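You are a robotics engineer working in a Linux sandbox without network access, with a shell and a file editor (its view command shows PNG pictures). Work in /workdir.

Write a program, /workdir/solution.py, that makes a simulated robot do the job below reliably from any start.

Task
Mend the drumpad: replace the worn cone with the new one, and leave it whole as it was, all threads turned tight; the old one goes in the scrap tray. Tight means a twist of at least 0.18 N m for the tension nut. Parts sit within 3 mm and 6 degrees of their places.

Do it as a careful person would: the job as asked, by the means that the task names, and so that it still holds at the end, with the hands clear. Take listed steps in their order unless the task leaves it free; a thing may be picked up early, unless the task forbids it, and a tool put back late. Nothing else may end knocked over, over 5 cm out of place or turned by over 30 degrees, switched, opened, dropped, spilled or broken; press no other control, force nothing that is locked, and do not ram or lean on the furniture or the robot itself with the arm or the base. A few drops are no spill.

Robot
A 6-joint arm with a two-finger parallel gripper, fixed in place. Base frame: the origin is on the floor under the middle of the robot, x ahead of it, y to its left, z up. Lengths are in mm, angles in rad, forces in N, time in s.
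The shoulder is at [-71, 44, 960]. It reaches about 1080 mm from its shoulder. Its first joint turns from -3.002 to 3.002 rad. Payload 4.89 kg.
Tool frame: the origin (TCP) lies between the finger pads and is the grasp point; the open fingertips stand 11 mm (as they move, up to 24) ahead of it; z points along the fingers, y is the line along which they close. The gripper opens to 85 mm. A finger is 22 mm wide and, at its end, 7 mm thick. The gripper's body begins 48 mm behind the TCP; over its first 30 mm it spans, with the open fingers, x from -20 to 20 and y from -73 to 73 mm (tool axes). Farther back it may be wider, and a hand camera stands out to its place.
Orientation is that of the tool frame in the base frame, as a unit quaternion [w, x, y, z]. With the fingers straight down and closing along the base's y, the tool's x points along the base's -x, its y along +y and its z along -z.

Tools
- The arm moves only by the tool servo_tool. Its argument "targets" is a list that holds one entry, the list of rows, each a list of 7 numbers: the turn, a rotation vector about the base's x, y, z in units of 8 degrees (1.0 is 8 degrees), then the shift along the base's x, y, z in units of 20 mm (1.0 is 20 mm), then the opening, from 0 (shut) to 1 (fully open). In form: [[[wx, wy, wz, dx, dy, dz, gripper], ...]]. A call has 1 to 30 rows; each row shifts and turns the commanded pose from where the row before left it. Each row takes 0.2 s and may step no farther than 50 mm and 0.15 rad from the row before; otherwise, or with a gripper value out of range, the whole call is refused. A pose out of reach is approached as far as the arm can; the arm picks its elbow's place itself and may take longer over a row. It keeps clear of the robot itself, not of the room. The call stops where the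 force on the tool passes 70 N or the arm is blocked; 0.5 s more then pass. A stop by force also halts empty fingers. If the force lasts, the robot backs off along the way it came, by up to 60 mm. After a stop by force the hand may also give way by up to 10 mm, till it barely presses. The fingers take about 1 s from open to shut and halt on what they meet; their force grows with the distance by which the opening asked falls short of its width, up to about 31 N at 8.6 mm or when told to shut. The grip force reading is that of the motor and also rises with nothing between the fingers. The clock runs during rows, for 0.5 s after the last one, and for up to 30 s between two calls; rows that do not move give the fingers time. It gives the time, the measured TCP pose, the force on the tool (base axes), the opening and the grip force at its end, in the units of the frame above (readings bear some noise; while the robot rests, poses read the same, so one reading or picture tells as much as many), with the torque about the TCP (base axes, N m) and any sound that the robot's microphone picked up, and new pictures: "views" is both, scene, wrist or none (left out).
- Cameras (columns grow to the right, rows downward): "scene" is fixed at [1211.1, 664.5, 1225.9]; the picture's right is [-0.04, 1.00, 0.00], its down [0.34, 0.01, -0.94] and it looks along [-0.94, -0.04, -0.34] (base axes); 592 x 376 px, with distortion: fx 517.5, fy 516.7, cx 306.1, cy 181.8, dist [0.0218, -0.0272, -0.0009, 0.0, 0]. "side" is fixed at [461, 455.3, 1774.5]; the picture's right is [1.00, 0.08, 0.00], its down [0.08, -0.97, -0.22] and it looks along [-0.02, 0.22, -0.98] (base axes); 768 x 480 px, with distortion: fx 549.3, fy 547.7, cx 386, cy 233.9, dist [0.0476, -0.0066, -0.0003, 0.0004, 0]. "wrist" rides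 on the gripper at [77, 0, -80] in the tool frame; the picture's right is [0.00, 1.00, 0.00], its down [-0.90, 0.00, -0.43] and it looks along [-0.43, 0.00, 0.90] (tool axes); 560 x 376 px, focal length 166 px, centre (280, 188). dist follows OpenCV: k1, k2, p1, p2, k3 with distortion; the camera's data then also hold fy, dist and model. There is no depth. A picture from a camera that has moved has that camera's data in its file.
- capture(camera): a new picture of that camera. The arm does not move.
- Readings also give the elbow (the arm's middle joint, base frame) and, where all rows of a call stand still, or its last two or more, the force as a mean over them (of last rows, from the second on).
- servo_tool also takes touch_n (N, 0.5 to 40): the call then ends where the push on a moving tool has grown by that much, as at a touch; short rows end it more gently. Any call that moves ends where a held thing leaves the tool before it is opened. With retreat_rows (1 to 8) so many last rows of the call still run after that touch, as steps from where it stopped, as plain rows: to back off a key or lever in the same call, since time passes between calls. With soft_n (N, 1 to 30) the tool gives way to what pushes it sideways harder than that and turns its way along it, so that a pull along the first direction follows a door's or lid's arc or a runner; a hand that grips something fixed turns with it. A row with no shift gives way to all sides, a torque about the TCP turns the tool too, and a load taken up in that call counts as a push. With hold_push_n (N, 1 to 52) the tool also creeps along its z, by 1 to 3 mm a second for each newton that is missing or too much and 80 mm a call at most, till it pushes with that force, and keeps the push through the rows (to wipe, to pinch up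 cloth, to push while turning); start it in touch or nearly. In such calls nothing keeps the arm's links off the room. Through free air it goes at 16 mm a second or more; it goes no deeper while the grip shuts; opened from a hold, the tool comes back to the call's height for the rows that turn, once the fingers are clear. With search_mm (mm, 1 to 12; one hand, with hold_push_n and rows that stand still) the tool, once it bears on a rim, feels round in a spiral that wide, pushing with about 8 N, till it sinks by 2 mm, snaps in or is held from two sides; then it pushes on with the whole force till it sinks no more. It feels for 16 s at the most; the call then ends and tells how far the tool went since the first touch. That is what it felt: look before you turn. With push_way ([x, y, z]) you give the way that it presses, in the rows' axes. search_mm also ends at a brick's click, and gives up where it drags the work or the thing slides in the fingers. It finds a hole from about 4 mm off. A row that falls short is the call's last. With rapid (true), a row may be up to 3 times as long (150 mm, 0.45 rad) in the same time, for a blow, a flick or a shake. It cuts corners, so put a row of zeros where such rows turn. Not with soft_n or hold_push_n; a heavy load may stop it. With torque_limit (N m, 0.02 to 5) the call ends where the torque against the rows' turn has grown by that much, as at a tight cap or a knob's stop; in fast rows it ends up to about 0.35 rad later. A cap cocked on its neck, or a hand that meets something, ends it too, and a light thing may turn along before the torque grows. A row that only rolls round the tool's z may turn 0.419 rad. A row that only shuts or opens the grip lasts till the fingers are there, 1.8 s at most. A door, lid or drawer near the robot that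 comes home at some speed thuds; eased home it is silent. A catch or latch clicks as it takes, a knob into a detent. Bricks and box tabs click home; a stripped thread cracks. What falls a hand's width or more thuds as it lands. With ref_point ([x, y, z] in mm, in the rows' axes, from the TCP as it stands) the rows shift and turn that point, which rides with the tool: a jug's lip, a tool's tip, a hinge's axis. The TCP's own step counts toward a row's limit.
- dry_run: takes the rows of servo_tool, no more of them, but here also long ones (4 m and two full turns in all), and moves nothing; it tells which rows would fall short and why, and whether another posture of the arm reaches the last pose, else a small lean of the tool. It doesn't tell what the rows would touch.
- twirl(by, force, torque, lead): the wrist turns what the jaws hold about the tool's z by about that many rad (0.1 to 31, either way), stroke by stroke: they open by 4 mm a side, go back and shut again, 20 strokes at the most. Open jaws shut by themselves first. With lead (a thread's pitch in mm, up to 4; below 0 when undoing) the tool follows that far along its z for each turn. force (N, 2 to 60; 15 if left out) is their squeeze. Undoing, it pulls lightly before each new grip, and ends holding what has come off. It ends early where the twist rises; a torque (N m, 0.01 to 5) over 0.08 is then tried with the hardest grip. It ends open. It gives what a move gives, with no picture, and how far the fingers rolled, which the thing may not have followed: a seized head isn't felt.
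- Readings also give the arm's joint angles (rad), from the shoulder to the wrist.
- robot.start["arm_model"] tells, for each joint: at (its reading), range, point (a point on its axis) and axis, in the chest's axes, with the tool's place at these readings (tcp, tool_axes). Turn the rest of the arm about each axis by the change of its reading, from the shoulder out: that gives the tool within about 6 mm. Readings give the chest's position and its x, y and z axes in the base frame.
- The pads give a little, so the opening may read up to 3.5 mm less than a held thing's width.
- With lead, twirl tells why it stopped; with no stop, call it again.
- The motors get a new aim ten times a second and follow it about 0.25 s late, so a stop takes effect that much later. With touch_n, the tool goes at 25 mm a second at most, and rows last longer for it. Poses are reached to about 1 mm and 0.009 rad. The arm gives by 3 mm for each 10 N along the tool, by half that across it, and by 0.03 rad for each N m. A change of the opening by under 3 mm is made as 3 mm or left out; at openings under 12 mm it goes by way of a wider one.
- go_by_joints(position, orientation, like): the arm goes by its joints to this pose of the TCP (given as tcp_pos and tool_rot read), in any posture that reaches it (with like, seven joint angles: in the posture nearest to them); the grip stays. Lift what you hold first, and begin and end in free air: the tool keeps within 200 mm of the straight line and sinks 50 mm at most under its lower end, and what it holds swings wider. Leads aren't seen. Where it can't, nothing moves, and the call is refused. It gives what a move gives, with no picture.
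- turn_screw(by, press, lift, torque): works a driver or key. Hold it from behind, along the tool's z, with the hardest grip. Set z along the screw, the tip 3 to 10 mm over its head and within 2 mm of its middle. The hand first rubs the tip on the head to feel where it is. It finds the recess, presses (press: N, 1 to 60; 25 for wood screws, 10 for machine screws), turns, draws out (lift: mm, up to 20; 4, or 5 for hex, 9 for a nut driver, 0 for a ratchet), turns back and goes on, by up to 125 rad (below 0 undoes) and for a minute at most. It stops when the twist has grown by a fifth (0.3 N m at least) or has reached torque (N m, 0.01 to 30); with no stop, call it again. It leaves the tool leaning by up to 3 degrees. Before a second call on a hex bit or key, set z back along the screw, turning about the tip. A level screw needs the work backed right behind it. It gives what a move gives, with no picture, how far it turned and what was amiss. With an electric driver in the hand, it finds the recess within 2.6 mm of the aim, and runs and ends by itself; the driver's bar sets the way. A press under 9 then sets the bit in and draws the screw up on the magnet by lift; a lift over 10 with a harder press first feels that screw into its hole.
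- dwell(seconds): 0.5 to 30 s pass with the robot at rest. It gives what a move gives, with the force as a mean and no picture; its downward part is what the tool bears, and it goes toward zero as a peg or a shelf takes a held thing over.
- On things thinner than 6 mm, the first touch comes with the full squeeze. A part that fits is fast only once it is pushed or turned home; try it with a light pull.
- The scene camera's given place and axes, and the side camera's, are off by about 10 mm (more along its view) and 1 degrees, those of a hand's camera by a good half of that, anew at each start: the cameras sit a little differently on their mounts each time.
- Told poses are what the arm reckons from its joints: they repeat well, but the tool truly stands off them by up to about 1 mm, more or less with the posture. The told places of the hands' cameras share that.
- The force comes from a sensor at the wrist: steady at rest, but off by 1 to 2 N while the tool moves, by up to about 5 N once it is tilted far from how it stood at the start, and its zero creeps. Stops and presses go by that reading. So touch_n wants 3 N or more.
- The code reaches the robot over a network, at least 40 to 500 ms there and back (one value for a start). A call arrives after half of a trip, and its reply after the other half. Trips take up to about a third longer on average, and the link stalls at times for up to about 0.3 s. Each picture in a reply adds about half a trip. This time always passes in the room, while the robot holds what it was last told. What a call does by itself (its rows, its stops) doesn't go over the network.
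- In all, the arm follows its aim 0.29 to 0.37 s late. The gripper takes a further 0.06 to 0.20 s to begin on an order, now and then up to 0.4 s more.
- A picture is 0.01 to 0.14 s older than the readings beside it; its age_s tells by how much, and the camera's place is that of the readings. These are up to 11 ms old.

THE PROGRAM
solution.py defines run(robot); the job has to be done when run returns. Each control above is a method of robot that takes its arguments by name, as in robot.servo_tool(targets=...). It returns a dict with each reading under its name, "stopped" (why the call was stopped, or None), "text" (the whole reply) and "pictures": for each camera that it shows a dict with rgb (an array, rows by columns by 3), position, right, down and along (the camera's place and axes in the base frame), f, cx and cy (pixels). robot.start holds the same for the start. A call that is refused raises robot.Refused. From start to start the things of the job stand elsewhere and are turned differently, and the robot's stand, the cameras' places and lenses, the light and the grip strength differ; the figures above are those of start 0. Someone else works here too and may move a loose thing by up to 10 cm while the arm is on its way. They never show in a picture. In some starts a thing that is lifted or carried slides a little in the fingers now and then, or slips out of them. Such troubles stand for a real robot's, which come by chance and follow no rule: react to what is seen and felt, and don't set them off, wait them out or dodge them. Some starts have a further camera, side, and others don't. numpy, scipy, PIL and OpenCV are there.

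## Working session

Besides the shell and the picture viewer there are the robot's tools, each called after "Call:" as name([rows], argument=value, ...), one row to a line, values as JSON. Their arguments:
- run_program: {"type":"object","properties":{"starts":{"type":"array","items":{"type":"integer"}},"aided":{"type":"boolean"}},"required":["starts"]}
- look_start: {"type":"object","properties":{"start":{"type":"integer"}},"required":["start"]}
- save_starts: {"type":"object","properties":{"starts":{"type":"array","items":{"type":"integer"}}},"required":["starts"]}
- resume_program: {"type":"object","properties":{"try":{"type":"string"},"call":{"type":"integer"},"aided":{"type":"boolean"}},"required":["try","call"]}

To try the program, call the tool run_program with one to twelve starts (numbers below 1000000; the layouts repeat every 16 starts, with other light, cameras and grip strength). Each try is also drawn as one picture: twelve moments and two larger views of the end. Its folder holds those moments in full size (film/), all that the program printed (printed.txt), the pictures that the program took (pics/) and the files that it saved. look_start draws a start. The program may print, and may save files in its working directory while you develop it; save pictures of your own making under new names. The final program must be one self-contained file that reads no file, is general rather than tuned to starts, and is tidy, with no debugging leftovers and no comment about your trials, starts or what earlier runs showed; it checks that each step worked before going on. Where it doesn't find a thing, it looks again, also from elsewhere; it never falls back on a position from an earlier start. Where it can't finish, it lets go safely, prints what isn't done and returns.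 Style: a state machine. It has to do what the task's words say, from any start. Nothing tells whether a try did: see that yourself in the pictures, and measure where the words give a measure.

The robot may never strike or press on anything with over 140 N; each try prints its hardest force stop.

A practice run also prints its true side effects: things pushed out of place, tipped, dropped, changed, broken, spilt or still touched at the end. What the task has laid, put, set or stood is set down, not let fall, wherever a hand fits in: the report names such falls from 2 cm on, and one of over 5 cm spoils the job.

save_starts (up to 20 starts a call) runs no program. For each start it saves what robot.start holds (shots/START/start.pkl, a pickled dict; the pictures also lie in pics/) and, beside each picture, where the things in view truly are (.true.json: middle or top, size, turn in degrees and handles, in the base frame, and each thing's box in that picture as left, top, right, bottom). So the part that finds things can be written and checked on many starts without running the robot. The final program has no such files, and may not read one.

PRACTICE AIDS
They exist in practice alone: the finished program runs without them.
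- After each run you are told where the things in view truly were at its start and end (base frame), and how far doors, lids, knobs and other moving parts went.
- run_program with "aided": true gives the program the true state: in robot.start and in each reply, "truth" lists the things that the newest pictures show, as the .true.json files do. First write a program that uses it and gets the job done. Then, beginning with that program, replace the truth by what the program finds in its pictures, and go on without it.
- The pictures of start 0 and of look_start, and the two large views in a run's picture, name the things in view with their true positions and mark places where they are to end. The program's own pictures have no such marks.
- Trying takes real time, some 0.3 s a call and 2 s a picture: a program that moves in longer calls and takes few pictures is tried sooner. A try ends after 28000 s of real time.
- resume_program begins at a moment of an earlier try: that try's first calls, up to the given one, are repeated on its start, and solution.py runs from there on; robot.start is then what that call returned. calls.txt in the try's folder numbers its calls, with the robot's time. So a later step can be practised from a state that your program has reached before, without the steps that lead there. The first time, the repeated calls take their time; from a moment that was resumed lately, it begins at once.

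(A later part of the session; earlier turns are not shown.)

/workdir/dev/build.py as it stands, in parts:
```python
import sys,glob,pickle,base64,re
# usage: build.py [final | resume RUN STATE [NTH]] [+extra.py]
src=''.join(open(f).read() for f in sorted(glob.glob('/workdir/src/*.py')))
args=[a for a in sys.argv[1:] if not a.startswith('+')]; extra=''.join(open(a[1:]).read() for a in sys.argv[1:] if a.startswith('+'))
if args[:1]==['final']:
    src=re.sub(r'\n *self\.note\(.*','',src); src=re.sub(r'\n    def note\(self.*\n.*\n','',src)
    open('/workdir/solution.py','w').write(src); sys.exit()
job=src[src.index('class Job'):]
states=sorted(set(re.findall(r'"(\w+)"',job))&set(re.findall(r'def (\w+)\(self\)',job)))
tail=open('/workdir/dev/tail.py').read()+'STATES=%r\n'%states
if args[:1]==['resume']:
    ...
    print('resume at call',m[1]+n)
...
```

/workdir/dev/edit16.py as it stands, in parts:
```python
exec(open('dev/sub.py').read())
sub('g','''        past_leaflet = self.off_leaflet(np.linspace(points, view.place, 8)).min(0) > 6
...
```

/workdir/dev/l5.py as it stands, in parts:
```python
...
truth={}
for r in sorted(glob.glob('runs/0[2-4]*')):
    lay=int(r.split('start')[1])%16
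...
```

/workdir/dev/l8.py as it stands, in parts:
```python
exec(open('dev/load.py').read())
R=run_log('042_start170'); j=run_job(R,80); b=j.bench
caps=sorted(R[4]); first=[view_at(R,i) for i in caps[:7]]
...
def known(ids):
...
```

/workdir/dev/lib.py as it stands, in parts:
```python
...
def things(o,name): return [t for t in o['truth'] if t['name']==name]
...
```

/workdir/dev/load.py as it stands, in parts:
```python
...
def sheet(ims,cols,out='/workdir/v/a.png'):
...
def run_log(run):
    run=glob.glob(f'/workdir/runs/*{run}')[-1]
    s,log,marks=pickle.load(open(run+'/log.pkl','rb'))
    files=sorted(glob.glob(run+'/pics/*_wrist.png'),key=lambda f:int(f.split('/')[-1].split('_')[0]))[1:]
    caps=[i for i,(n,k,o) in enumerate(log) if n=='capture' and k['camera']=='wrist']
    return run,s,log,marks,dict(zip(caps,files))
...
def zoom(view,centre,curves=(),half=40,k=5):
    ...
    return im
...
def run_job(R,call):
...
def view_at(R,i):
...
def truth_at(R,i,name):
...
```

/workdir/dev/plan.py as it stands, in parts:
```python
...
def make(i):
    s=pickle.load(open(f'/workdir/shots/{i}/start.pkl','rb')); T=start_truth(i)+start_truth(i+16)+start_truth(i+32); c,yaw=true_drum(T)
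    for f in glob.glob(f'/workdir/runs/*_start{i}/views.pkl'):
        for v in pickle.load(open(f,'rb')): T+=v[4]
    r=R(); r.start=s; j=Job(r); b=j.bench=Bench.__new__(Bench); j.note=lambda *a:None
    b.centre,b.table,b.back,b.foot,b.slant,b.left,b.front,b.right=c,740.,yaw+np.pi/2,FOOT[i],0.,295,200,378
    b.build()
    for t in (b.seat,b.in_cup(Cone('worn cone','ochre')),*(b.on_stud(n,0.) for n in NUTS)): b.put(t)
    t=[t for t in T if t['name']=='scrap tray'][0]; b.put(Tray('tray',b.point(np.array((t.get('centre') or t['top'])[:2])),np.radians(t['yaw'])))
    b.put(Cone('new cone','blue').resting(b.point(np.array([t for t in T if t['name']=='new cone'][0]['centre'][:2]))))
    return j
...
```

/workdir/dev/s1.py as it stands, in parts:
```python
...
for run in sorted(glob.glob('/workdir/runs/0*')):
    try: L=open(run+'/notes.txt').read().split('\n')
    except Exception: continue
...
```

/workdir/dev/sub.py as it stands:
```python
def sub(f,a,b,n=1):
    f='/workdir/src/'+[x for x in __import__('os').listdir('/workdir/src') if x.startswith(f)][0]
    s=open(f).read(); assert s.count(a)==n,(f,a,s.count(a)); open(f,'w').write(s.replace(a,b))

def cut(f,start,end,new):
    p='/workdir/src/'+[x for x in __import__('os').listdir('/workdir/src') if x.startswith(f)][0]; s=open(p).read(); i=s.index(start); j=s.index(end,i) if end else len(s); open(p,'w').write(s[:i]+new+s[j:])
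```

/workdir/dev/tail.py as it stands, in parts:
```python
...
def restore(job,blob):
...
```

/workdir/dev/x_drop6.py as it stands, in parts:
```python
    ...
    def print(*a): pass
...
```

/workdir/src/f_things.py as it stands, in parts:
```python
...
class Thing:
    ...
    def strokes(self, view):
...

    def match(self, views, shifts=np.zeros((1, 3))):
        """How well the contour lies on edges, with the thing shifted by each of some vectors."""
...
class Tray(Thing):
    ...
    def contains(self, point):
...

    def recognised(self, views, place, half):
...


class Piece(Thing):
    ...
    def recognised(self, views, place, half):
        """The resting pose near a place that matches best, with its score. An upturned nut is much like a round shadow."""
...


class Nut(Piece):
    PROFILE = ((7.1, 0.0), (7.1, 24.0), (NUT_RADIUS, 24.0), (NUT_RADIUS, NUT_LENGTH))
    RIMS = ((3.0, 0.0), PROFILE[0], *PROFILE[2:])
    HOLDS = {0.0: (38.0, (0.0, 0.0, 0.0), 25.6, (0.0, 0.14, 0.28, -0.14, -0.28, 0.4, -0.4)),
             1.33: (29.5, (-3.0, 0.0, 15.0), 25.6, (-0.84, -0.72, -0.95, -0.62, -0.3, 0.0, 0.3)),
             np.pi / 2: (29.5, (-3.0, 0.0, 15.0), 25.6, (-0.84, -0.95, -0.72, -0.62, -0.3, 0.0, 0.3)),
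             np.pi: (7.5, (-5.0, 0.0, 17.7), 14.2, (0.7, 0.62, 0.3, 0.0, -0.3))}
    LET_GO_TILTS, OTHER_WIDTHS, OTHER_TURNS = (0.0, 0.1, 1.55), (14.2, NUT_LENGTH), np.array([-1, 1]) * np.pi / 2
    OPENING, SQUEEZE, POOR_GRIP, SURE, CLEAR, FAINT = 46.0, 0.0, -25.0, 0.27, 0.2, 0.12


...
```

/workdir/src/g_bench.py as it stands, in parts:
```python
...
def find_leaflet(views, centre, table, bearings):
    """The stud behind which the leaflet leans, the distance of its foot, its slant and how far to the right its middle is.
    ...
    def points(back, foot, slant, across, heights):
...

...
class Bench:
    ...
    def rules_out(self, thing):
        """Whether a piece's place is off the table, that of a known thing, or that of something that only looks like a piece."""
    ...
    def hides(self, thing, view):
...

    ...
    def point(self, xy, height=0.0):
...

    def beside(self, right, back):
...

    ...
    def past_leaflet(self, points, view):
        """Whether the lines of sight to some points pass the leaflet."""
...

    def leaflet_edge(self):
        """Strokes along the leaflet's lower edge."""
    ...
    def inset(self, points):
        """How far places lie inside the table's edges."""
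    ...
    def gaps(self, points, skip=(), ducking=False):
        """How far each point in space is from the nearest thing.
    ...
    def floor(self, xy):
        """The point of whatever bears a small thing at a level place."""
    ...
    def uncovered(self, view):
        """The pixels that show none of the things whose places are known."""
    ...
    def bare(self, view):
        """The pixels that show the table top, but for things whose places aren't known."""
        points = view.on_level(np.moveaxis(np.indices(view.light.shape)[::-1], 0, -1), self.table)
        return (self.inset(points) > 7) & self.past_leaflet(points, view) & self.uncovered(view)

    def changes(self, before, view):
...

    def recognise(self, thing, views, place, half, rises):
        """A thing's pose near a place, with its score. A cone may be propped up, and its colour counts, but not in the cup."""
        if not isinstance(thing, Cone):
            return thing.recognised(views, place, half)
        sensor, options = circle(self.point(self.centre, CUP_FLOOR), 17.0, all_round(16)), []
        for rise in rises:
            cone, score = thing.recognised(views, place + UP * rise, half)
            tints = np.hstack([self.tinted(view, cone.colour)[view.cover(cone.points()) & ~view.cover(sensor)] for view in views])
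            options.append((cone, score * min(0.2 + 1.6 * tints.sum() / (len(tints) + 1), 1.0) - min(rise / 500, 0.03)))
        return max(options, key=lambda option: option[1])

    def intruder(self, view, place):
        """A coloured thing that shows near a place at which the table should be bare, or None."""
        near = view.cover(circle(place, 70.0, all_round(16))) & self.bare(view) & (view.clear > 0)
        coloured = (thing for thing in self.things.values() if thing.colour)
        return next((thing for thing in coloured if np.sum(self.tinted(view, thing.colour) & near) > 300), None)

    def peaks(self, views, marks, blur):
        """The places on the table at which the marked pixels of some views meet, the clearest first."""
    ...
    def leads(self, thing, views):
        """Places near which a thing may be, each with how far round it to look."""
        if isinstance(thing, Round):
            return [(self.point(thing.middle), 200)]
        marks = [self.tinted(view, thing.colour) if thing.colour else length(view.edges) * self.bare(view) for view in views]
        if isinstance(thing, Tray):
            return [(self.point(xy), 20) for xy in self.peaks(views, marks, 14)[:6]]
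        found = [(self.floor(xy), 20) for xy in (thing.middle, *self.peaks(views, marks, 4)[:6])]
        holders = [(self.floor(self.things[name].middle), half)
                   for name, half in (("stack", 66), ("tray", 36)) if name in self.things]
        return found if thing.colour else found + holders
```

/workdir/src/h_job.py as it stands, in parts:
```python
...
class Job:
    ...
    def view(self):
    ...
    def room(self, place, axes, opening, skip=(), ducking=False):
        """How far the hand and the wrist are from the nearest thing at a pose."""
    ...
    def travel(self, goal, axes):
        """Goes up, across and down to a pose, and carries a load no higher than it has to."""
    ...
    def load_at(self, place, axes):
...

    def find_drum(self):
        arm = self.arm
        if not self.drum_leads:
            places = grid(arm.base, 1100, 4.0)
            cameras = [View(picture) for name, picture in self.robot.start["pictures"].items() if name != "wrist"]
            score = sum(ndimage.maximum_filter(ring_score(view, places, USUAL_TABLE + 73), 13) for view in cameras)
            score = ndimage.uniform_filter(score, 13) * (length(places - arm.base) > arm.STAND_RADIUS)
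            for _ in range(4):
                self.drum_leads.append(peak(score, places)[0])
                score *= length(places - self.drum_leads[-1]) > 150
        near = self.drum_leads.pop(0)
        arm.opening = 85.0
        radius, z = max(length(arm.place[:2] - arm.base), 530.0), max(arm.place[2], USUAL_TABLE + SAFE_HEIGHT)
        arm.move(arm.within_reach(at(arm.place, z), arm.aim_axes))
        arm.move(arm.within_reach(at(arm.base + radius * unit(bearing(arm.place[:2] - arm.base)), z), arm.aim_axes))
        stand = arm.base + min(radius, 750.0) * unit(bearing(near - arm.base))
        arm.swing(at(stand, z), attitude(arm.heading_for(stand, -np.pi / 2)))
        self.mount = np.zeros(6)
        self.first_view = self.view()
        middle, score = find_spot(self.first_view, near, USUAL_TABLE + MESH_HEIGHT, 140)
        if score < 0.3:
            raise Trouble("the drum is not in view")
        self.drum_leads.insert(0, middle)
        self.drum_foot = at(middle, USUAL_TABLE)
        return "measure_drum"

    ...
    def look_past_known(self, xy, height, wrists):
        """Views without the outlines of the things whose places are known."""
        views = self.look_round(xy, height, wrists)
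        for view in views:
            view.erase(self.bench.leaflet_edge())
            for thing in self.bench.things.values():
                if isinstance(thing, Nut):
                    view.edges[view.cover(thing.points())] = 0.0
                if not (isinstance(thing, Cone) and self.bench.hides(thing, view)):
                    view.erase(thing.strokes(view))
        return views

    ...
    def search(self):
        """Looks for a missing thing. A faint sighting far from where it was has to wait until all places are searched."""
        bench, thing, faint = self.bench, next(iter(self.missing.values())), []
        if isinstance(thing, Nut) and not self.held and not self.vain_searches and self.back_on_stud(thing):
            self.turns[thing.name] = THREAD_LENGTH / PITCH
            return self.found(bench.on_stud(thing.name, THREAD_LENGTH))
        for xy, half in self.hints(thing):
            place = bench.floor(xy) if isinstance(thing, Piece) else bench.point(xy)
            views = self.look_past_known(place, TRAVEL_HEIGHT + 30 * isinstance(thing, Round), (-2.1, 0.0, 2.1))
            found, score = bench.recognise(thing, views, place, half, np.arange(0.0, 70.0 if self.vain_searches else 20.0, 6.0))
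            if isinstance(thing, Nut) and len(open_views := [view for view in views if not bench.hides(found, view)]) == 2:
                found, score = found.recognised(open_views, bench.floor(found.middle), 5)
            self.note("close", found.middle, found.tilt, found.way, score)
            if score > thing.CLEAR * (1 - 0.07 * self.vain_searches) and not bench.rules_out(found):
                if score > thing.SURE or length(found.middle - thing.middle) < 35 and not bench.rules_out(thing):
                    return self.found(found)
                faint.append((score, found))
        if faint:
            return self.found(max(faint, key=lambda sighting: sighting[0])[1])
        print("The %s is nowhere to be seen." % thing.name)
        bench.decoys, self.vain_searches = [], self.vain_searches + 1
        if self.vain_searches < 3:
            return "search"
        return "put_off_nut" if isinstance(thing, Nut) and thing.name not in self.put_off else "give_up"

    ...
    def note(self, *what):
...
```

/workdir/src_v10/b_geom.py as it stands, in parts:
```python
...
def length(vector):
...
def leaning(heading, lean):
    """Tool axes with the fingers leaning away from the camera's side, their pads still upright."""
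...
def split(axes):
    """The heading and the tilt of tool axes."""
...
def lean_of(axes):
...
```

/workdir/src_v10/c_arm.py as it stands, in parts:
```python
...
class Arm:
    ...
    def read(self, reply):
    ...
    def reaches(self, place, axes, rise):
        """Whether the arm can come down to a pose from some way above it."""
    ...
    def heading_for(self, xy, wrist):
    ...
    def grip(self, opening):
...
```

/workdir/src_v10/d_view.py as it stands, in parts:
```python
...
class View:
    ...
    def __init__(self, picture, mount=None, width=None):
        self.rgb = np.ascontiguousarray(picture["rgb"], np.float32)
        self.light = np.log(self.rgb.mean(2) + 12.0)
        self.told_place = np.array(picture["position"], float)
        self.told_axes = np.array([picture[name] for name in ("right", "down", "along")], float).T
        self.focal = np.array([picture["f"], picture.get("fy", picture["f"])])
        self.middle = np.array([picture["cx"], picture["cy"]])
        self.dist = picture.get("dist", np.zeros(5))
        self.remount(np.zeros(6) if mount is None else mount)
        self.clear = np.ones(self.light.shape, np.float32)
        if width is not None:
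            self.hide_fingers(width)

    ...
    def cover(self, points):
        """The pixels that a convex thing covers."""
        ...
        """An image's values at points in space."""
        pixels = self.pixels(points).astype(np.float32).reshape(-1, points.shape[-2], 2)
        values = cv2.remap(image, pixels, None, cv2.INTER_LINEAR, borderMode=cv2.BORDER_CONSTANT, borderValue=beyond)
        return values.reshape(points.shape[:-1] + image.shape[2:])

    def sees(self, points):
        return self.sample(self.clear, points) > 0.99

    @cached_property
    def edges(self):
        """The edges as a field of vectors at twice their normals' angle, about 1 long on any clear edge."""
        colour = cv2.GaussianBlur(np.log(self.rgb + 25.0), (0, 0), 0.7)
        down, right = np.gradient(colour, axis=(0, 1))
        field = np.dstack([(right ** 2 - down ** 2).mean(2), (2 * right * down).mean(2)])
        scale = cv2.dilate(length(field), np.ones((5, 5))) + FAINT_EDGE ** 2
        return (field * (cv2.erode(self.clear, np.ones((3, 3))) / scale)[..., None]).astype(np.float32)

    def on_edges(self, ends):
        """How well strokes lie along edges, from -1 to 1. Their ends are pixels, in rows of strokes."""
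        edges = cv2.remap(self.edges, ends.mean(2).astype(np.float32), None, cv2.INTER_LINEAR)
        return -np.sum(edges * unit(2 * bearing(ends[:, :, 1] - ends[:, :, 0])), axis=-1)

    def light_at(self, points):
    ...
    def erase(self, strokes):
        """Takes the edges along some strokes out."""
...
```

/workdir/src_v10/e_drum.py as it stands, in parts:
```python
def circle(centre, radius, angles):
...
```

View /workdir/v/a.png

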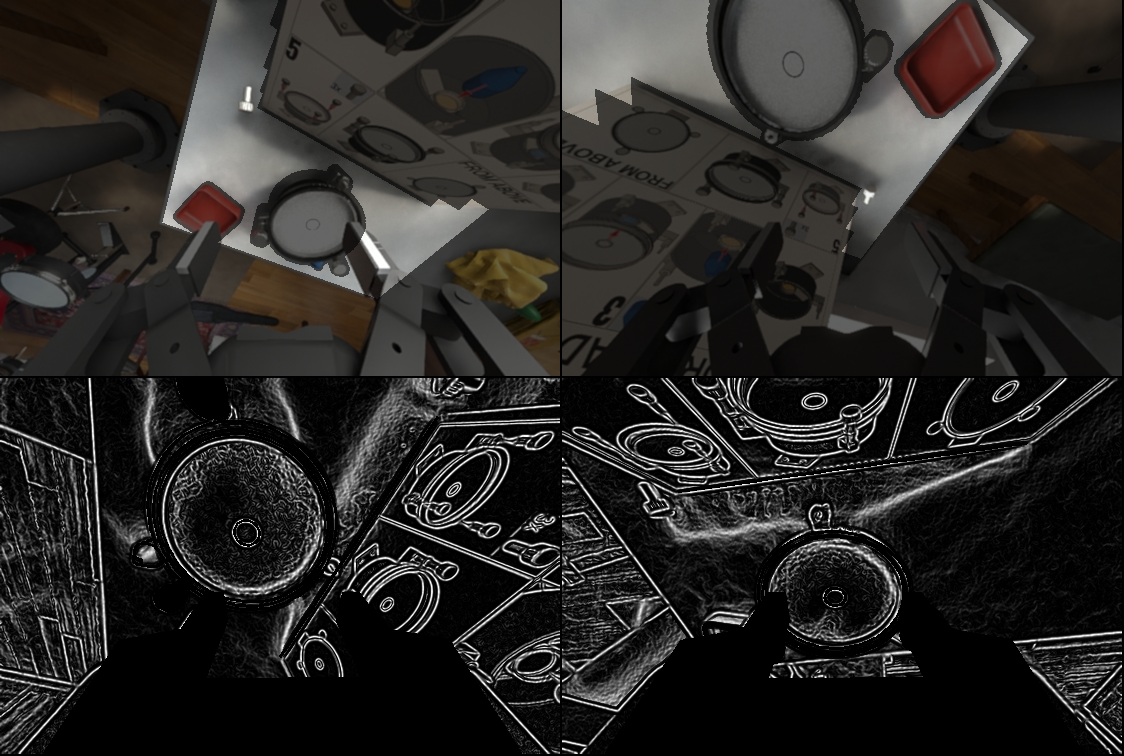

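```bash
cd /workdir; cat > dev/l9.py <<'E'
exec(open('dev/l8.py').read().split('t=time.time()')[0])
ims=[]
print(truth_at(R,caps[11],'nut'))
for ids in (caps[7:9],caps[9:12]):
    V=known(ids); f,sc=b.recognise(nut,V,b.floor(np.array([87.,778.])),20,[0]); print(f.middle,f.tilt,f.way,sc,[round(float(f.match([v])[0]),2) for v in V])
    for v in V:
        ims.append(zoom(v,f.middle,[(f.strokes(v).reshape(-1,3),(0,255,0))],30,5))
V=known(caps[7:9]); print([(p,h) for p,h in b.leads(nut,V)])
sheet(ims,5)
E
python dev/l9.py
```

```text
138.0 -0.02 30.0 [81, 83, 85, 87, 89, 91, 93, 95, 98, 101, 104, 106, 108, 110, 112, 114, 116]
[{'name': 'tension nut', 'centre': [87.0, 778.0, 751.0], 'size': [26.0, 26.0, 35.0], 'yaw': -130.0, 'tilt': 77, 'foot_top_z': [729.0, 773.0]}, {'name': 'tension nut', 'centre': [304.0, 726.0, 817.0], 'size': [26.0, 26.0, 35.0], 'yaw': 45.0, 'tilt': 0, 'foot_top_z': [800.0, 835.0]}, {'name': 'tension nut', 'centre': [426.0, 849.0, 817.0], 'size': [26.0, 26.0, 35.0], 'yaw': 45.0, 'tilt': 0, 'foot_top_z': [800.0, 835.0]}]
[ 83.75 777.5  752.4 ] 1.5707963267948963 -0.49359877559829934 0.23647858902223343 [0.28, 0.16]
[ 84.25 777.   752.4 ] 1.5707963267948963 -0.4535987755982993 0.26269507887024196 [0.21, 0.25, 0.28]
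[(array([189.97, 802.71, 739.6 ]), 20), (array([195.46, 820.56, 739.6 ]), 20), (array([121.46, 754.56, 739.6 ]), 20), (array([151.46, 774.56, 739.6 ]), 20), (array([249.46, 740.56, 739.6 ]), 20), (array([325.46, 966.56, 739.6 ]), 20), (array([-12.54, 806.56, 739.6 ]), 20), (array([329.46, 822.56, 799.2 ]), 66), (array([266.46, 613.56, 743.6 ]), 36)]
```

View /workdir/v/a.png

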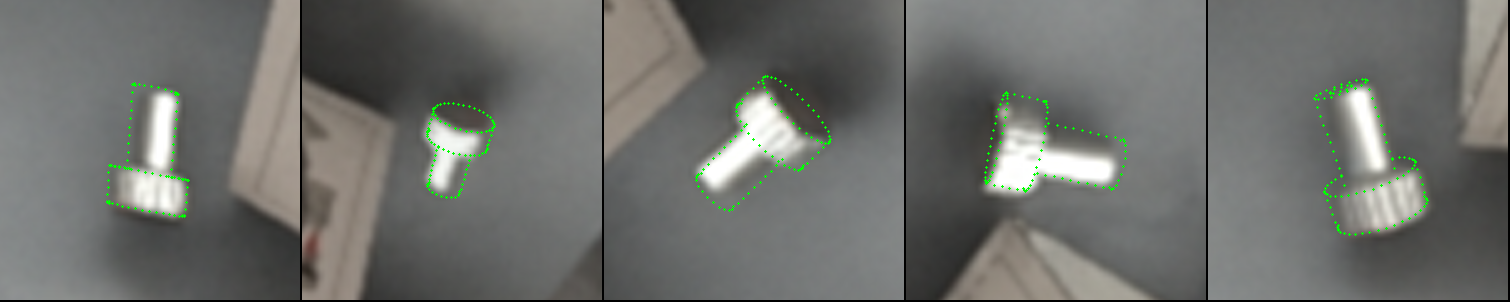

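```bash
cd /workdir; cat > dev/m1.py <<'E'
exec(open('dev/load.py').read())
import os
from multiprocessing import Pool
def marks_of(view):
    e=length(view.edges); L=view.light
    g=lambda s:cv2.GaussianBlur(L,(0,0),s)
    dog=np.abs(g(0.8)-g(2.0)); dog2=np.abs(g(1.0)-g(3.0))
    return {'A':e,'B':np.clip(dog-0.01,0,0.06),'B2':np.clip(dog-0.015,0,0.15),'B3':np.clip(dog2-0.02,0,0.1),
            'C':e*np.clip(cv2.dilate(dog,np.ones((3,3)))/0.04,0,1)**2,'D':e**2,'E':e*np.clip(cv2.dilate(dog,np.ones((3,3)))/0.08,0,1)}
def f(r):
    try:
        R=run_log(r.split('/')[1]); out=[]
        if R[3][0][0]!='find_drum' or 'truth' not in R[2][3][2]: return []
        caps=sorted(R[4]); leaf=None; seen=[]
        for k,m in enumerate(R[3][:-1]):
            if m[0]!='search': continue
            j=run_job(R,m[1]) 
            restore(j,m[2]); b=j.bench; nut=next(iter(j.missing.values()))
            if not isinstance(nut,Nut): continue
            ids=[i for i in caps if m[1]<=i<R[3][k+1][1]][:2]
            if len(ids)<2: continue
            known=[t.middle for t in b.things.values() if isinstance(t,Nut)]
            T=[np.array(t['centre']) for i in ids for t in truth_at(R,i,'nut')]
            T=[t for t in T if all(length(t-q)>12 for q in known) and t[2]<b.table+25 and length(t[:2]-b.centre)>76]
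            if not T or any(length(T[0]-s)<8 for s in seen): continue
            if 'tray' in b.things and b.things['tray'].contains(T[0]): continue
            seen.append(T[0])
            if leaf is None:
                first=[i for i in caps if i<R[3][2][1]][-7:]
                leaf=find_leaflet([view_at(R,i) for i in first],b.centre,b.table,[b.back])
            _,b.foot,b.slant,b.leaflet_middle=leaf; b.cornered=False
            j.look_round=lambda *a:[view_at(R,i) for i in ids]
            V=j.look_past_known(0,0,0); bare=[b.bare(v) for v in V]; M=[marks_of(v) for v in V]
            res={}
            for name in M[0]:
                P=b.peaks(V,[m_[name]*x for m_,x in zip(M,bare)],4)
                hit=np.nonzero(np.abs(P-T[0][:2]).max(1)<20)[0] if len(P) else []
                res[name]=int(hit[0]) if len(hit) else 99
            out.append((r,m[1],np.round((T[0][:2]-b.centre)@b.frame),res))
            if len(out)>=5: break
        return out
    except Exception as e: return [(r,repr(e))][:0]
runs=[r for r in sorted(glob.glob('runs/0[2-4]*')) if os.path.exists(r+'/log.pkl') and os.path.exists(r+'/notes.txt') and 'search' in open(r+'/notes.txt').read()]
with Pool(2) as p: out=sum(p.map(f,runs,1),[])
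pickle.dump(out,open('dev/m1.pkl','wb'))
print(len(out))
far=[o for o in out if length(o[2])>125]
for grp in (far,[o for o in out if length(o[2])<=125]):
    print(len(grp))
    for n in out[0][3]:
        a=np.array([o[3][n] for o in grp]); print(n,[(a<=k).sum() for k in (0,1,2,5)])
for o in far:
    if max(o[3].values())>1: print(o[0][5:],o[1],o[2],list(o[3].values()))
E
time timeout 570 python dev/m1.py 2>&1 | sed 's/np.int64//g' | tail -60
```

```text
025_start158 87 [ 11. 140.] [99, 0, 0, 0, 1, 6, 0]
025_start158 152 [  4. 133.] [8, 0, 0, 0, 2, 6, 0]
025_start158 167 [-10. 130.] [10, 0, 0, 0, 1, 7, 0]
025_start158 212 [-55. 119.] [6, 0, 0, 0, 0, 5, 0]
025_start158 228 [-74. 115.] [6, 0, 0, 0, 0, 3, 0]
025_start159 100 [  98. -900.] [99, 99, 99, 99, 99, 99, 99]
025_start161 173 [-140.  100.] [99, 0, 0, 0, 1, 2, 0]
025_start165 232 [  -5. -125.] [99, 0, 0, 0, 0, 3, 0]
025_start166 357 [-118.   61.] [99, 0, 0, 0, 0, 0, 0]
025_start167 80 [-152.   33.] [99, 0, 0, 0, 1, 99, 0]
025_start167 116 [-118.   54.] [10, 1, 1, 1, 1, 8, 1]
026_start158 84 [  3. 139.] [99, 0, 0, 0, 1, 7, 0]
026_start158 157 [-130.   59.] [99, 0, 0, 0, 0, 99, 0]
026_start158 176 [-118. -170.] [9, 0, 0, 0, 0, 8, 0]
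026_start158 392 [-164.   41.] [10, 0, 0, 0, 0, 6, 0]
026_start158 447 [ -30. -160.] [99, 0, 0, 0, 0, 3, 0]
026_start161 90 [-178.  145.] [99, 0, 0, 0, 0, 2, 0]
026_start161 248 [ -67. -130.] [2, 0, 0, 0, 0, 1, 0]
026_start161 268 [-45. 128.] [3, 0, 0, 0, 0, 1, 0]
026_start161 292 [-170.  -64.] [99, 0, 0, 0, 0, 99, 0]
026_start165 105 [  28. -124.] [4, 0, 0, 0, 0, 2, 0]
026_start166 271 [-128.  -44.] [5, 0, 0, 0, 0, 0, 0]
026_start168 79 [123. -79.] [99, 0, 0, 0, 0, 4, 0]
026_start168 626 [ 76. 108.] [4, 0, 0, 0, 1, 3, 0]
026_start169 78 [ -44. -120.] [99, 0, 0, 0, 0, 4, 0]
026_start169 111 [  31. -162.] [3, 0, 0, 0, 0, 4, 0]
026_start169 132 [-63. 163.] [99, 0, 0, 0, 0, 4, 0]
026_start169 162 [  57. -167.] [6, 0, 0, 0, 0, 5, 0]
029_start173 471 [  76. -142.] [3, 0, 0, 0, 0, 1, 0]
029_start173 499 [ 144. -159.] [2, 0, 0, 0, 0, 1, 0]
031_start166 84 [-139.   75.] [2, 0, 0, 0, 0, 0, 0]
031_start166 146 [-80. 130.] [99, 0, 0, 0, 0, 0, 0]
031_start183 76 [  69. -131.] [99, 0, 0, 0, 0, 2, 0]
031_start183 130 [-95.  85.] [4, 0, 0, 0, 0, 1, 0]
031_start183 177 [  66. -113.] [5, 0, 0, 0, 0, 3, 0]
031_start184 298 [ -51. -177.] [5, 0, 0, 0, 0, 1, 0]
031_start184 324 [  10. -152.] [99, 0, 0, 0, 0, 99, 0]
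031_start184 386 [  98. -147.] [99, 0, 0, 0, 0, 6, 0]
031_start184 457 [-100.  137.] [6, 0, 0, 0, 0, 7, 0]
031_start185 84 [-108.  -70.] [99, 0, 0, 0, 99, 99, 0]
031_start185 283 [-91. 122.] [7, 0, 0, 0, 0, 7, 1]
031_start185 311 [ -37. -168.] [3, 0, 0, 0, 0, 99, 0]
031_start185 333 [ 64. 128.] [6, 0, 0, 0, 0, 6, 0]
031_start186 106 [ 79. -99.] [99, 0, 0, 0, 0, 5, 0]
031_start186 221 [  90. -100.] [99, 0, 0, 0, 0, 7, 0]
039_start176 77 [-121.   58.] [3, 0, 0, 0, 0, 0, 0]
039_start180 179 [-152.   51.] [99, 99, 99, 99, 2, 99, 0]
040_start178 73 [ 63. 125.] [2, 0, 0, 0, 0, 3, 0]
040_start178 113 [99. 83.] [99, 0, 1, 1, 1, 3, 0]
040_start178 149 [128.  81.] [99, 0, 0, 0, 2, 6, 0]
040_start180 97 [-102.  107.] [3, 1, 1, 1, 1, 3, 1]
040_start180 121 [  5. 162.] [3, 1, 1, 1, 1, 2, 1]
040_start182 125 [-174.  133.] [99, 0, 0, 0, 0, 0, 0]
040_start182 147 [129. -47.] [2, 0, 0, 0, 0, 2, 0]
040_start182 207 [132. -24.] [8, 0, 0, 0, 1, 6, 0]
040_start184 76 [-200.  -34.] [3, 0, 0, 0, 0, 1, 0]
040_start184 100 [-183. -482.] [99, 99, 99, 99, 99, 99, 99]
041_start183 84 [213.  70.] [99, 0, 0, 0, 0, 2, 0]
041_start183 104 [-128.    4.] [99, 0, 0, 0, 0, 2, 0]
042_start170 80 [-203.  139.] [8, 0, 0, 0, 0, 5, 0]
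real	1m36.032s
user	2m48.940s
sys	0m20.254s
```

```bash
cd /workdir; python - <<'E'
import pickle,numpy as np
out=pickle.load(open('dev/m1.pkl','rb'))
L=lambda o:np.linalg.norm(o[2])
for grp in ([o for o in out if 125<L(o)<400],[o for o in out if L(o)<=125]):
    print(len(grp))
    for n in out[0][3]:
        a=np.array([o[3][n] for o in grp]); print(' ',n,[int((a<=k).sum()) for k in (0,1,2,5)])
for o in out:
    if L(o)<400 and max(o[3]['B'],o[3]['E'])>2: print(o[0][5:],o[1],o[2],list(o[3].values()))
print([ (o[0][5:],o[2]) for o in out if L(o)>=400])
E
```

```text
102
  A [11, 27, 36, 55]
  B [95, 100, 100, 100]
  B2 [93, 99, 100, 100]
  B3 [93, 100, 100, 100]
  C [84, 96, 100, 100]
  D [29, 48, 59, 77]
  E [94, 101, 101, 101]
69
  A [10, 12, 19, 27]
  B [63, 65, 65, 68]
  B2 [57, 64, 67, 67]
  B3 [59, 64, 65, 66]
  C [54, 59, 62, 65]
  D [18, 26, 34, 43]
  E [62, 63, 64, 64]
023_start160 298 [  54. -366.] [99, 99, 99, 99, 99, 99, 99]
031_start183 201 [ 99. -37.] [99, 6, 6, 8, 8, 16, 6]
031_start187 75 [-84. -38.] [99, 3, 2, 3, 99, 99, 99]
039_start178 84 [82. 27.] [99, 3, 2, 7, 5, 99, 99]
039_start180 112 [-67.  75.] [99, 1, 1, 2, 14, 99, 8]
039_start180 179 [-152.   51.] [99, 99, 99, 99, 2, 99, 0]
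040_start180 140 [-72.  64.] [99, 5, 99, 99, 13, 99, 12]
[('024_start157', array([ 509., -464.])), ('025_start159', array([  98., -900.])), ('040_start184', array([-183., -482.]))]
```

```bash
cd /workdir; cat > dev/edit17.py <<'E'
exec(open('dev/sub.py').read())
sub('d','''    def on_edges(self, ends):''','''    @cached_property
    def detail(self):
        """How much fine detail each pixel shows, from 0 to 1. Soft shadows have none."""
        fine, coarse = (cv2.GaussianBlur(self.light, (0, 0), blur) for blur in (0.8, 2.0))
        return np.clip((np.abs(fine - coarse) - 0.01) / 0.06, 0.0, 1.0)

    def on_edges(self, ends):''')
sub('g','else length(view.edges) * self.bare(view) for','else view.detail * self.bare(view) for')
E
python dev/edit17.py; cat > dev/m2.py <<'E'
exec(open('dev/load.py').read())
import os,re
from multiprocessing import Pool
def f(r):
    try:
        R=run_log(r.split('/')[1]); out=[]
        if R[3][0][0]!='find_drum' or 'truth' not in R[2][3][2]: return []
        caps=sorted(R[4]); leaf=None; seen=[]
        for line in open(r+'/notes.txt'):
            m=re.search(r'#(\d+) close \[(.*?)\] (\S+) (\S+) (\S+)',line)
            if not m or float(m[5])<0.16: continue
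            call=int(m[1]); p=np.array(m[2].split(),float)
            if sum(length(p-s)<6 for s in seen)>=1: continue
            mk=[x for x in R[3] if x[1]<call and x[0]=='search'][-1]
            j=run_job(R,mk[1]); restore(j,mk[2]); b=j.bench; nut=next(iter(j.missing.values()))
            if not isinstance(nut,Nut) or p[2]>b.table+25: continue
            seen.append(p)
            ids=[i for i in caps if i<call][-3:]
            known=[t.middle for t in b.things.values() if isinstance(t,Nut)]
            T=[np.array(t['centre']) for i in ids for t in truth_at(R,i,'nut')]
            if leaf is None:
                first=[i for i in caps if i<R[3][2][1]][-7:]
                leaf=find_leaflet([view_at(R,i) for i in first],b.centre,b.table,[b.back])
            _,b.foot,b.slant,b.leaflet_middle=leaf; b.cornered=False
            j.look_round=lambda *a:[view_at(R,i) for i in ids]
            V=j.look_past_known(0,0,0)
            fo,sc=nut.recognised(V,b.floor(p),6)
            if len(ov:=[v for v in V if not b.hides(fo,v)])==2: fo,sc=fo.recognised(ov,b.floor(fo.middle),5)
            if b.rules_out(fo): continue
            d=min([length(t-fo.middle) for t in T]+[999])
            C=[v.cover(fo.points())&(v.clear>0) for v in V]; B=[b.bare(v) for v in V]
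            a=np.hstack([v.detail[c&x] for v,c,x in zip(V,C,B)]); al=np.hstack([v.detail[c] for v,c in zip(V,C)])
            out.append((r[5:],call,d,sc,a.mean() if len(a) else np.nan,len(a)/max(len(al),1),al.mean(),np.round((p[:2]-b.centre)@b.frame)))
            if len(out)>=14: break
        return out
    except Exception as e: print(r,repr(e)[:80]); return []
runs=[r for r in sorted(glob.glob('runs/0[2-4]*')) if os.path.exists(r+'/log.pkl') and os.path.exists(r+'/notes.txt') and ' close ' in open(r+'/notes.txt').read()]
with Pool(2) as p: out=sum(p.map(f,runs,1),[])
pickle.dump(out,open('dev/m2.pkl','wb'))
print(len(out))
im=np.full((520,900,3),255,np.uint8)
for o in out:
    col=(0,160,0) if o[2]<7 else (255,0,0) if o[2]>25 else (0,0,255)
    if o[4]==o[4]: cv2.circle(im,(int(o[3]*1500),500-int(o[4]*600)),1+int(o[5]*4),col,1)
for s in (0.1,0.2,0.3,0.4): cv2.line(im,(int(s*1500),0),(int(s*1500),520),(200,200,200)); cv2.line(im,(0,500-int(s*600)),(900,500-int(s*600)),(200,200,200))
sheet([im],1)
E
time timeout 570 python dev/m2.py 2>&1 | tail -12
```

```text
342
real	1m54.250s
user	3m28.869s
sys	0m8.623s
```

View /workdir/v/a.png

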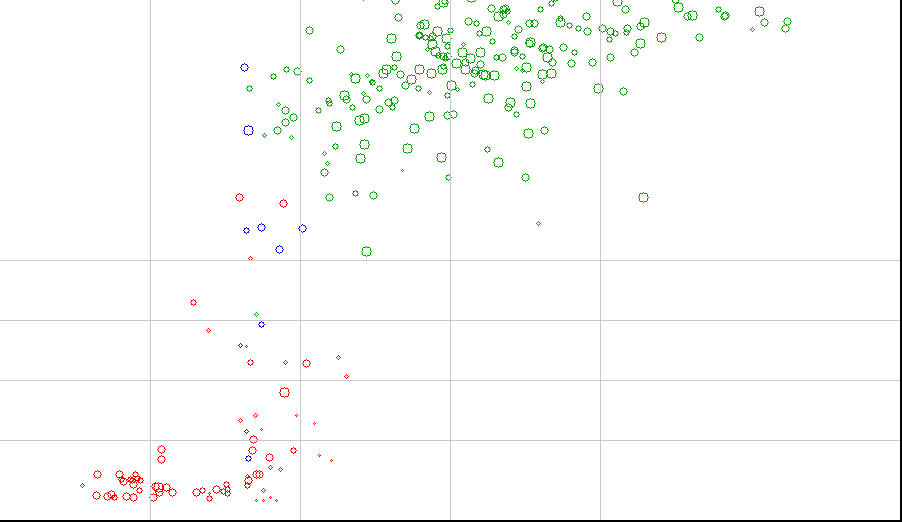

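```bash
cd /workdir; cat > dev/edit18.py <<'E'
exec(open('dev/sub.py').read())
cut('g','    def recognise(self, thing','        sensor, options =','''    def recognise(self, thing, views, place, half, rises):
        """A thing's pose near a place, with its score."""
        if isinstance(thing, Cone):
            return self.recognise_cone(thing, views, place, half, rises)
        return self.recognise_nut(thing, views, place, half) if isinstance(thing, Nut) else thing.recognised(views, place, half)

    def recognise_nut(self, thing, views, place, half):
        """A nut may be hidden in one of three views. On the table its detail counts, which tells it from a shadow."""
        nut, score = thing.recognised(views, place, half)
        if len(views) > len(open_views := [view for view in views if not self.hides(nut, view)]) > 1:
            nut, score = thing.recognised(open_views, self.floor(nut.middle), 5)
        details = np.hstack([view.detail[view.cover(nut.points()) & view.table] for view in views])
        return nut, score * (0.55 + (details.sum() + 9) / (len(details) + 20))

    def recognise_cone(self, thing, views, place, half, rises):
        """A cone may be propped up, and its colour counts, but not in the cup."""
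''')
sub('g','else view.detail * self.bare(view) for','else view.detail * view.table for')
sub('g','''        return (self.inset(points) > 7) & self.past_leaflet(points, view) & self.uncovered(view)
''','''        return (self.inset(points) > 7) & self.past_leaflet(points, view) & self.uncovered(view) & (view.clear > 0)
''')
sub('g',' & self.bare(view) & (view.clear > 0)\n',' & self.bare(view)\n')
sub('d','''        self.clear = np.ones(self.light.shape, np.float32)
''','''        self.clear, self.table = np.ones(self.light.shape, np.float32), None
''')
sub('h','''        """Views without the outlines of the things whose places are known."""''','''        """Views without the outlines of the things whose places are known, and with the bare table marked."""''')
sub('h','''            view.erase(self.bench.leaflet_edge())
''','''            view.table = self.bench.bare(view)
            view.erase(self.bench.leaflet_edge())
''')
sub('h','''            if isinstance(thing, Nut) and len(open_views := [view for view in views if not bench.hides(found, view)]) == 2:
                found, score = found.recognised(open_views, bench.floor(found.middle), 5)
''','')
sub('f','-25.0, 0.27, 0.2, 0.12','-25.0, 0.26, 0.2, 0.12')
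E
python dev/edit18.py; python - <<'E'
import pickle,numpy as np
out=pickle.load(open('dev/m2.pkl','rb'))
def new(o):
    n=o[5]*1000; d=0 if o[4]!=o[4] else o[4]
    return o[3]*(0.55+(d*n+9)/(n+20))
for name,g in (('true',[o for o in out if o[2]<7]),('part',[o for o in out if 7<=o[2]<=25]),('false',[o for o in out if o[2]>25])):
    a=np.array([o[3] for o in g]); b=np.array([new(o) for o in g])
    print(name,len(g),'old >.2,>.26',(a>.2).sum(),(a>.26).sum(),'new',(b>.2).sum(),(b>.26).sum())
E
sed -i 's/^ims=\[\]/ims=[]/' dev/l9.py; python dev/l8.py; grep -n "def search" -A26 src/h_job.py
```

```text
true 241 old >.2,>.26 228 190 new 240 218
part 11 old >.2,>.26 1 0 new 3 0
false 90 old >.2,>.26 7 0 new 1 0
138.0 -0.02 30.0 [81, 83, 85, 87, 89, 91, 93, 95, 98, 101, 104, 106, 108, 110, 112, 114, 116]
3.1043670177459717
[(array([ 83.71, 777.31, 752.4 ]), np.float32(0.3)), (array([295.71, 611.81, 761.1 ]), np.float32(0.15)), (array([327.71, 818.56, 816.7 ]), np.float32(0.12)), (array([369.46, 994.31, 750.67]), np.float32(0.11))]
[ 84.21 776.81 752.4 ] 1.5707963267948963 -0.4535987755982993 0.33102354 False
True
False [(-13, np.float64(-0.84)), (-15, np.float64(-0.95)), (-17, np.float64(-0.84)), (-22, np.float64(-0.95))]
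True [(-4, np.float64(-0.0)), (-6, np.float64(-0.0)), (-6, np.float64(0.3)), (-7, np.float64(-0.3))]
(354, 1023) [ 347.5  1031.    750.67] 0.142 False
(369, 1063) [ 374.5  1051.    750.67] 0.146 False
(359, 1051) [ 347.25 1029.75  750.67] 0.128 False
(277, 556) [277.5  556.25 752.4 ] 0.181 False
(223, 642) [216.25 626.75 750.67] 0.098 False
276:    def search(self):
277-        """Looks for a missing thing. A faint sighting far from where it was has to wait until all places are searched."""
278-        bench, thing, faint = self.bench, next(iter(self.missing.values())), []
279-        if isinstance(thing, Nut) and not self.held and not self.vain_searches and self.back_on_stud(thing):
280-            self.turns[thing.name] = THREAD_LENGTH / PITCH
281-            return self.found(bench.on_stud(thing.name, THREAD_LENGTH))
282-        for xy, half in self.hints(thing):
283-            place = bench.floor(xy) if isinstance(thing, Piece) else bench.point(xy)
284-            views = self.look_past_known(place, TRAVEL_HEIGHT + 30 * isinstance(thing, Round), (-2.1, 0.0, 2.1))
285-            found, score = bench.recognise(thing, views, place, half, np.arange(0.0, 70.0 if self.vain_searches else 20.0, 6.0))
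286-            self.note("close", found.middle, found.tilt, found.way, score)
287-            if score > thing.CLEAR * (1 - 0.07 * self.vain_searches) and not bench.rules_out(found):
288-                if score > thing.SURE or length(found.middle - thing.middle) < 35 and not bench.rules_out(thing):
289-                    return self.found(found)
290-                faint.append((score, found))
291-        if faint:
292-            return self.found(max(faint, key=lambda sighting: sighting[0])[1])
293-        print("The %s is nowhere to be seen." % thing.name)
294-        bench.decoys, self.vain_searches = [], self.vain_searches + 1
295-        if self.vain_searches < 3:
296-            return "search"
297-        return "put_off_nut" if isinstance(thing, Nut) and thing.name not in self.put_off else "give_up"
298-
299-    def put_off_nut(self):
300-        """Leaves a nut that isn't found to the end, when there is less on the table to hide it."""
301-        name = next(iter(self.missing))
302-        self.put_off[name], self.vain_searches = self.missing.pop(name), 0
```

```bash
cd /workdir; sed -i 's/    b.build()/    b.leaflet_middle=-20.; b.build()/' dev/plan.py; timeout 500 python dev/plan.py 2>&1 | grep -ci -E 'trouble|!!|Traceback'; cat dev/x_drop3.py; python dev/build.py; python -c "import ast;ast.parse(open('solution.py').read())"
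```

```text
0

def HOOK(job):
    rng=np.random.default_rng(int(abs(job.arm.place.sum())*100)+13)
    arm=job.arm; left={"worn cone":2,"new cone":2}
    def truth(name):
        for n,k,o in job.robot.log[::-1]:
            if n=='capture': return [(t['centre'],t['tilt'],t['yaw']) for t in o['truth'] if t['name']==name and (t['centre'][2]<836 or name!='tension nut')]
    f0=job.found
    def found(t):
        u=truth(t.name if 'nut' not in t.name else 'tension nut') or [None]
        if u[0] is not None: u=sorted(u,key=lambda x:length(np.array(x[0])-t.middle))
        job.note('   TRUTH',str(u[0]),(t.middle[:2]-job.bench.centre)@job.bench.frame); return f0(t)
    job.found=found
    def wrap_(f):
        def g():
            b=job.bench
            if not left.get(job.held.name): return f()
            left[job.held.name]-=1
            goal=b.things['tray'].middle[:2] if job.held.name=='worn cone' else b.beside(-150,60)
            for k in range(3000):
                xy=b.centre+(goal-b.centre)*(rng.uniform(0.05,0.35) if left[job.held.name] else rng.uniform(0.1,0.9))+rng.normal(size=2)*10
                ax=leaning(arm.heading_for(xy,rng.uniform(-2.6,2.6)),lean_of(arm.axes))
                p=b.point(xy,rng.uniform(90,115))-ax@job.grasp[0]
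                if arm.reaches(p,ax,60) and job.clear(p,ax): break
            job.travel(p,ax)
            job.note('DROP',job.held.name,(xy-b.centre)@b.frame,p[2]-b.table); arm.grip(50.)
            return "recover"
        return g
    job.scrap_cone,job.seat_cone=wrap_(job.scrap_cone),wrap_(job.seat_cone)
    w0=job.withdraw
    def withdraw():
        for name in NUTS[::-1]:
            lean,low,high=job.stroke(name); job.reach_nut(name,lean,high-0.1); arm.rest(); idle=arm.twist; arm.grip(0.0); out=[]
            for k in range(10):
                arm.roll(-0.04,pace=0.04); out.append(arm.twist-idle)
            job.note('BREAKAWAY',name,np.round(out,2)); arm.grip(TURNING_OPENING); arm.move(arm.aim+UP*22)
        return w0()
    job.withdraw=withdraw
```

```bash
cd /workdir; timeout 200 python dev/plan.py 2>&1 | tail -3 | cut -c1-260; cat > dev/x_drop7.py <<'E'

def HOOK(job):
    rng=np.random.default_rng(int(abs(job.arm.place.sum())*100)+17)
    arm=job.arm; left={"first nut":2,"second nut":1,"third nut":1}; side=[rng.choice([-1,1])]
    def truth(name):
        for n,k,o in job.robot.log[::-1]:
            if n=='capture': return [(t['centre'],t['tilt'],t['yaw']) for t in o['truth'] if t['name']==name and (t['centre'][2]<836 or name!='tension nut')]
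    f0=job.found
    def found(t):
        u=truth(t.name if 'nut' not in t.name else 'tension nut') or [None]
        if u[0] is not None: u=sorted(u,key=lambda x:length(np.array(x[0])-t.middle))
        job.note('   TRUTH',str(u[0]),(t.middle[:2]-job.bench.centre)@job.bench.frame,job.bench.leaflet_middle,job.bench.foot,job.bench.cornered); return f0(t)
    job.found=found
    f=job.put_aside
    def g():
        b=job.bench
        if not left.get(job.held.name) or job.held.tilt>0.3: return f()
        left[job.held.name]-=1
        for k in range(3000):
            if job.held.name=='first nut':
                s=rng.choice([-1,1]); x=b.leaflet_middle+s*rng.uniform(205,245); xy=b.beside(x,b.foot-rng.uniform(0,25))
                if b.inset(xy)<70: continue
                h=rng.uniform(45,70)
            else:
                xy=b.beside(rng.uniform(-170,170),rng.uniform(20,b.foot-20)); h=rng.uniform(60,110)
                if length(xy-b.centre)<115: continue
            ax=leaning(arm.heading_for(xy,rng.uniform(-2.6,2.6)),lean_of(arm.axes)); p=b.point(xy,h)-ax@job.grasp[0]
            if arm.reaches(p,ax,60) and job.room(p,ax,50.)>4 and b.gaps(job.load_at(p,ax).points()).min()>6: break
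        else: return f()
        job.travel(p,ax)
        job.note('DROP',job.held.name,(xy-b.centre)@b.frame,h); arm.grip(50.)
        return "recover"
    job.put_aside=g
E
python dev/build.py +dev/x_drop7.py
```

```text
    head [ 200. -140.] 0^130 worn[14 -0.00]^130 new[3 0.22]^120 re90^130 [14 -0.00]^140 [14 -0.00]^140 [14 -0.00]^140 6.4s
15: [ 0.   -2.85  2.85] [ 80. 120.]^140 [ 0.   -2.85  2.85] [-150.   10.]^140 [ 0.   -2.85  2.85] [  90. -120.]^140 room3 ang90
    head [200.   0.] 45^130 worn[14 -0.00]^130 new[13 -0.00]^110 re90^130 [14 -0.00]^140 [14 -0.00]^140 [14 -0.00]^140 5.0s
```

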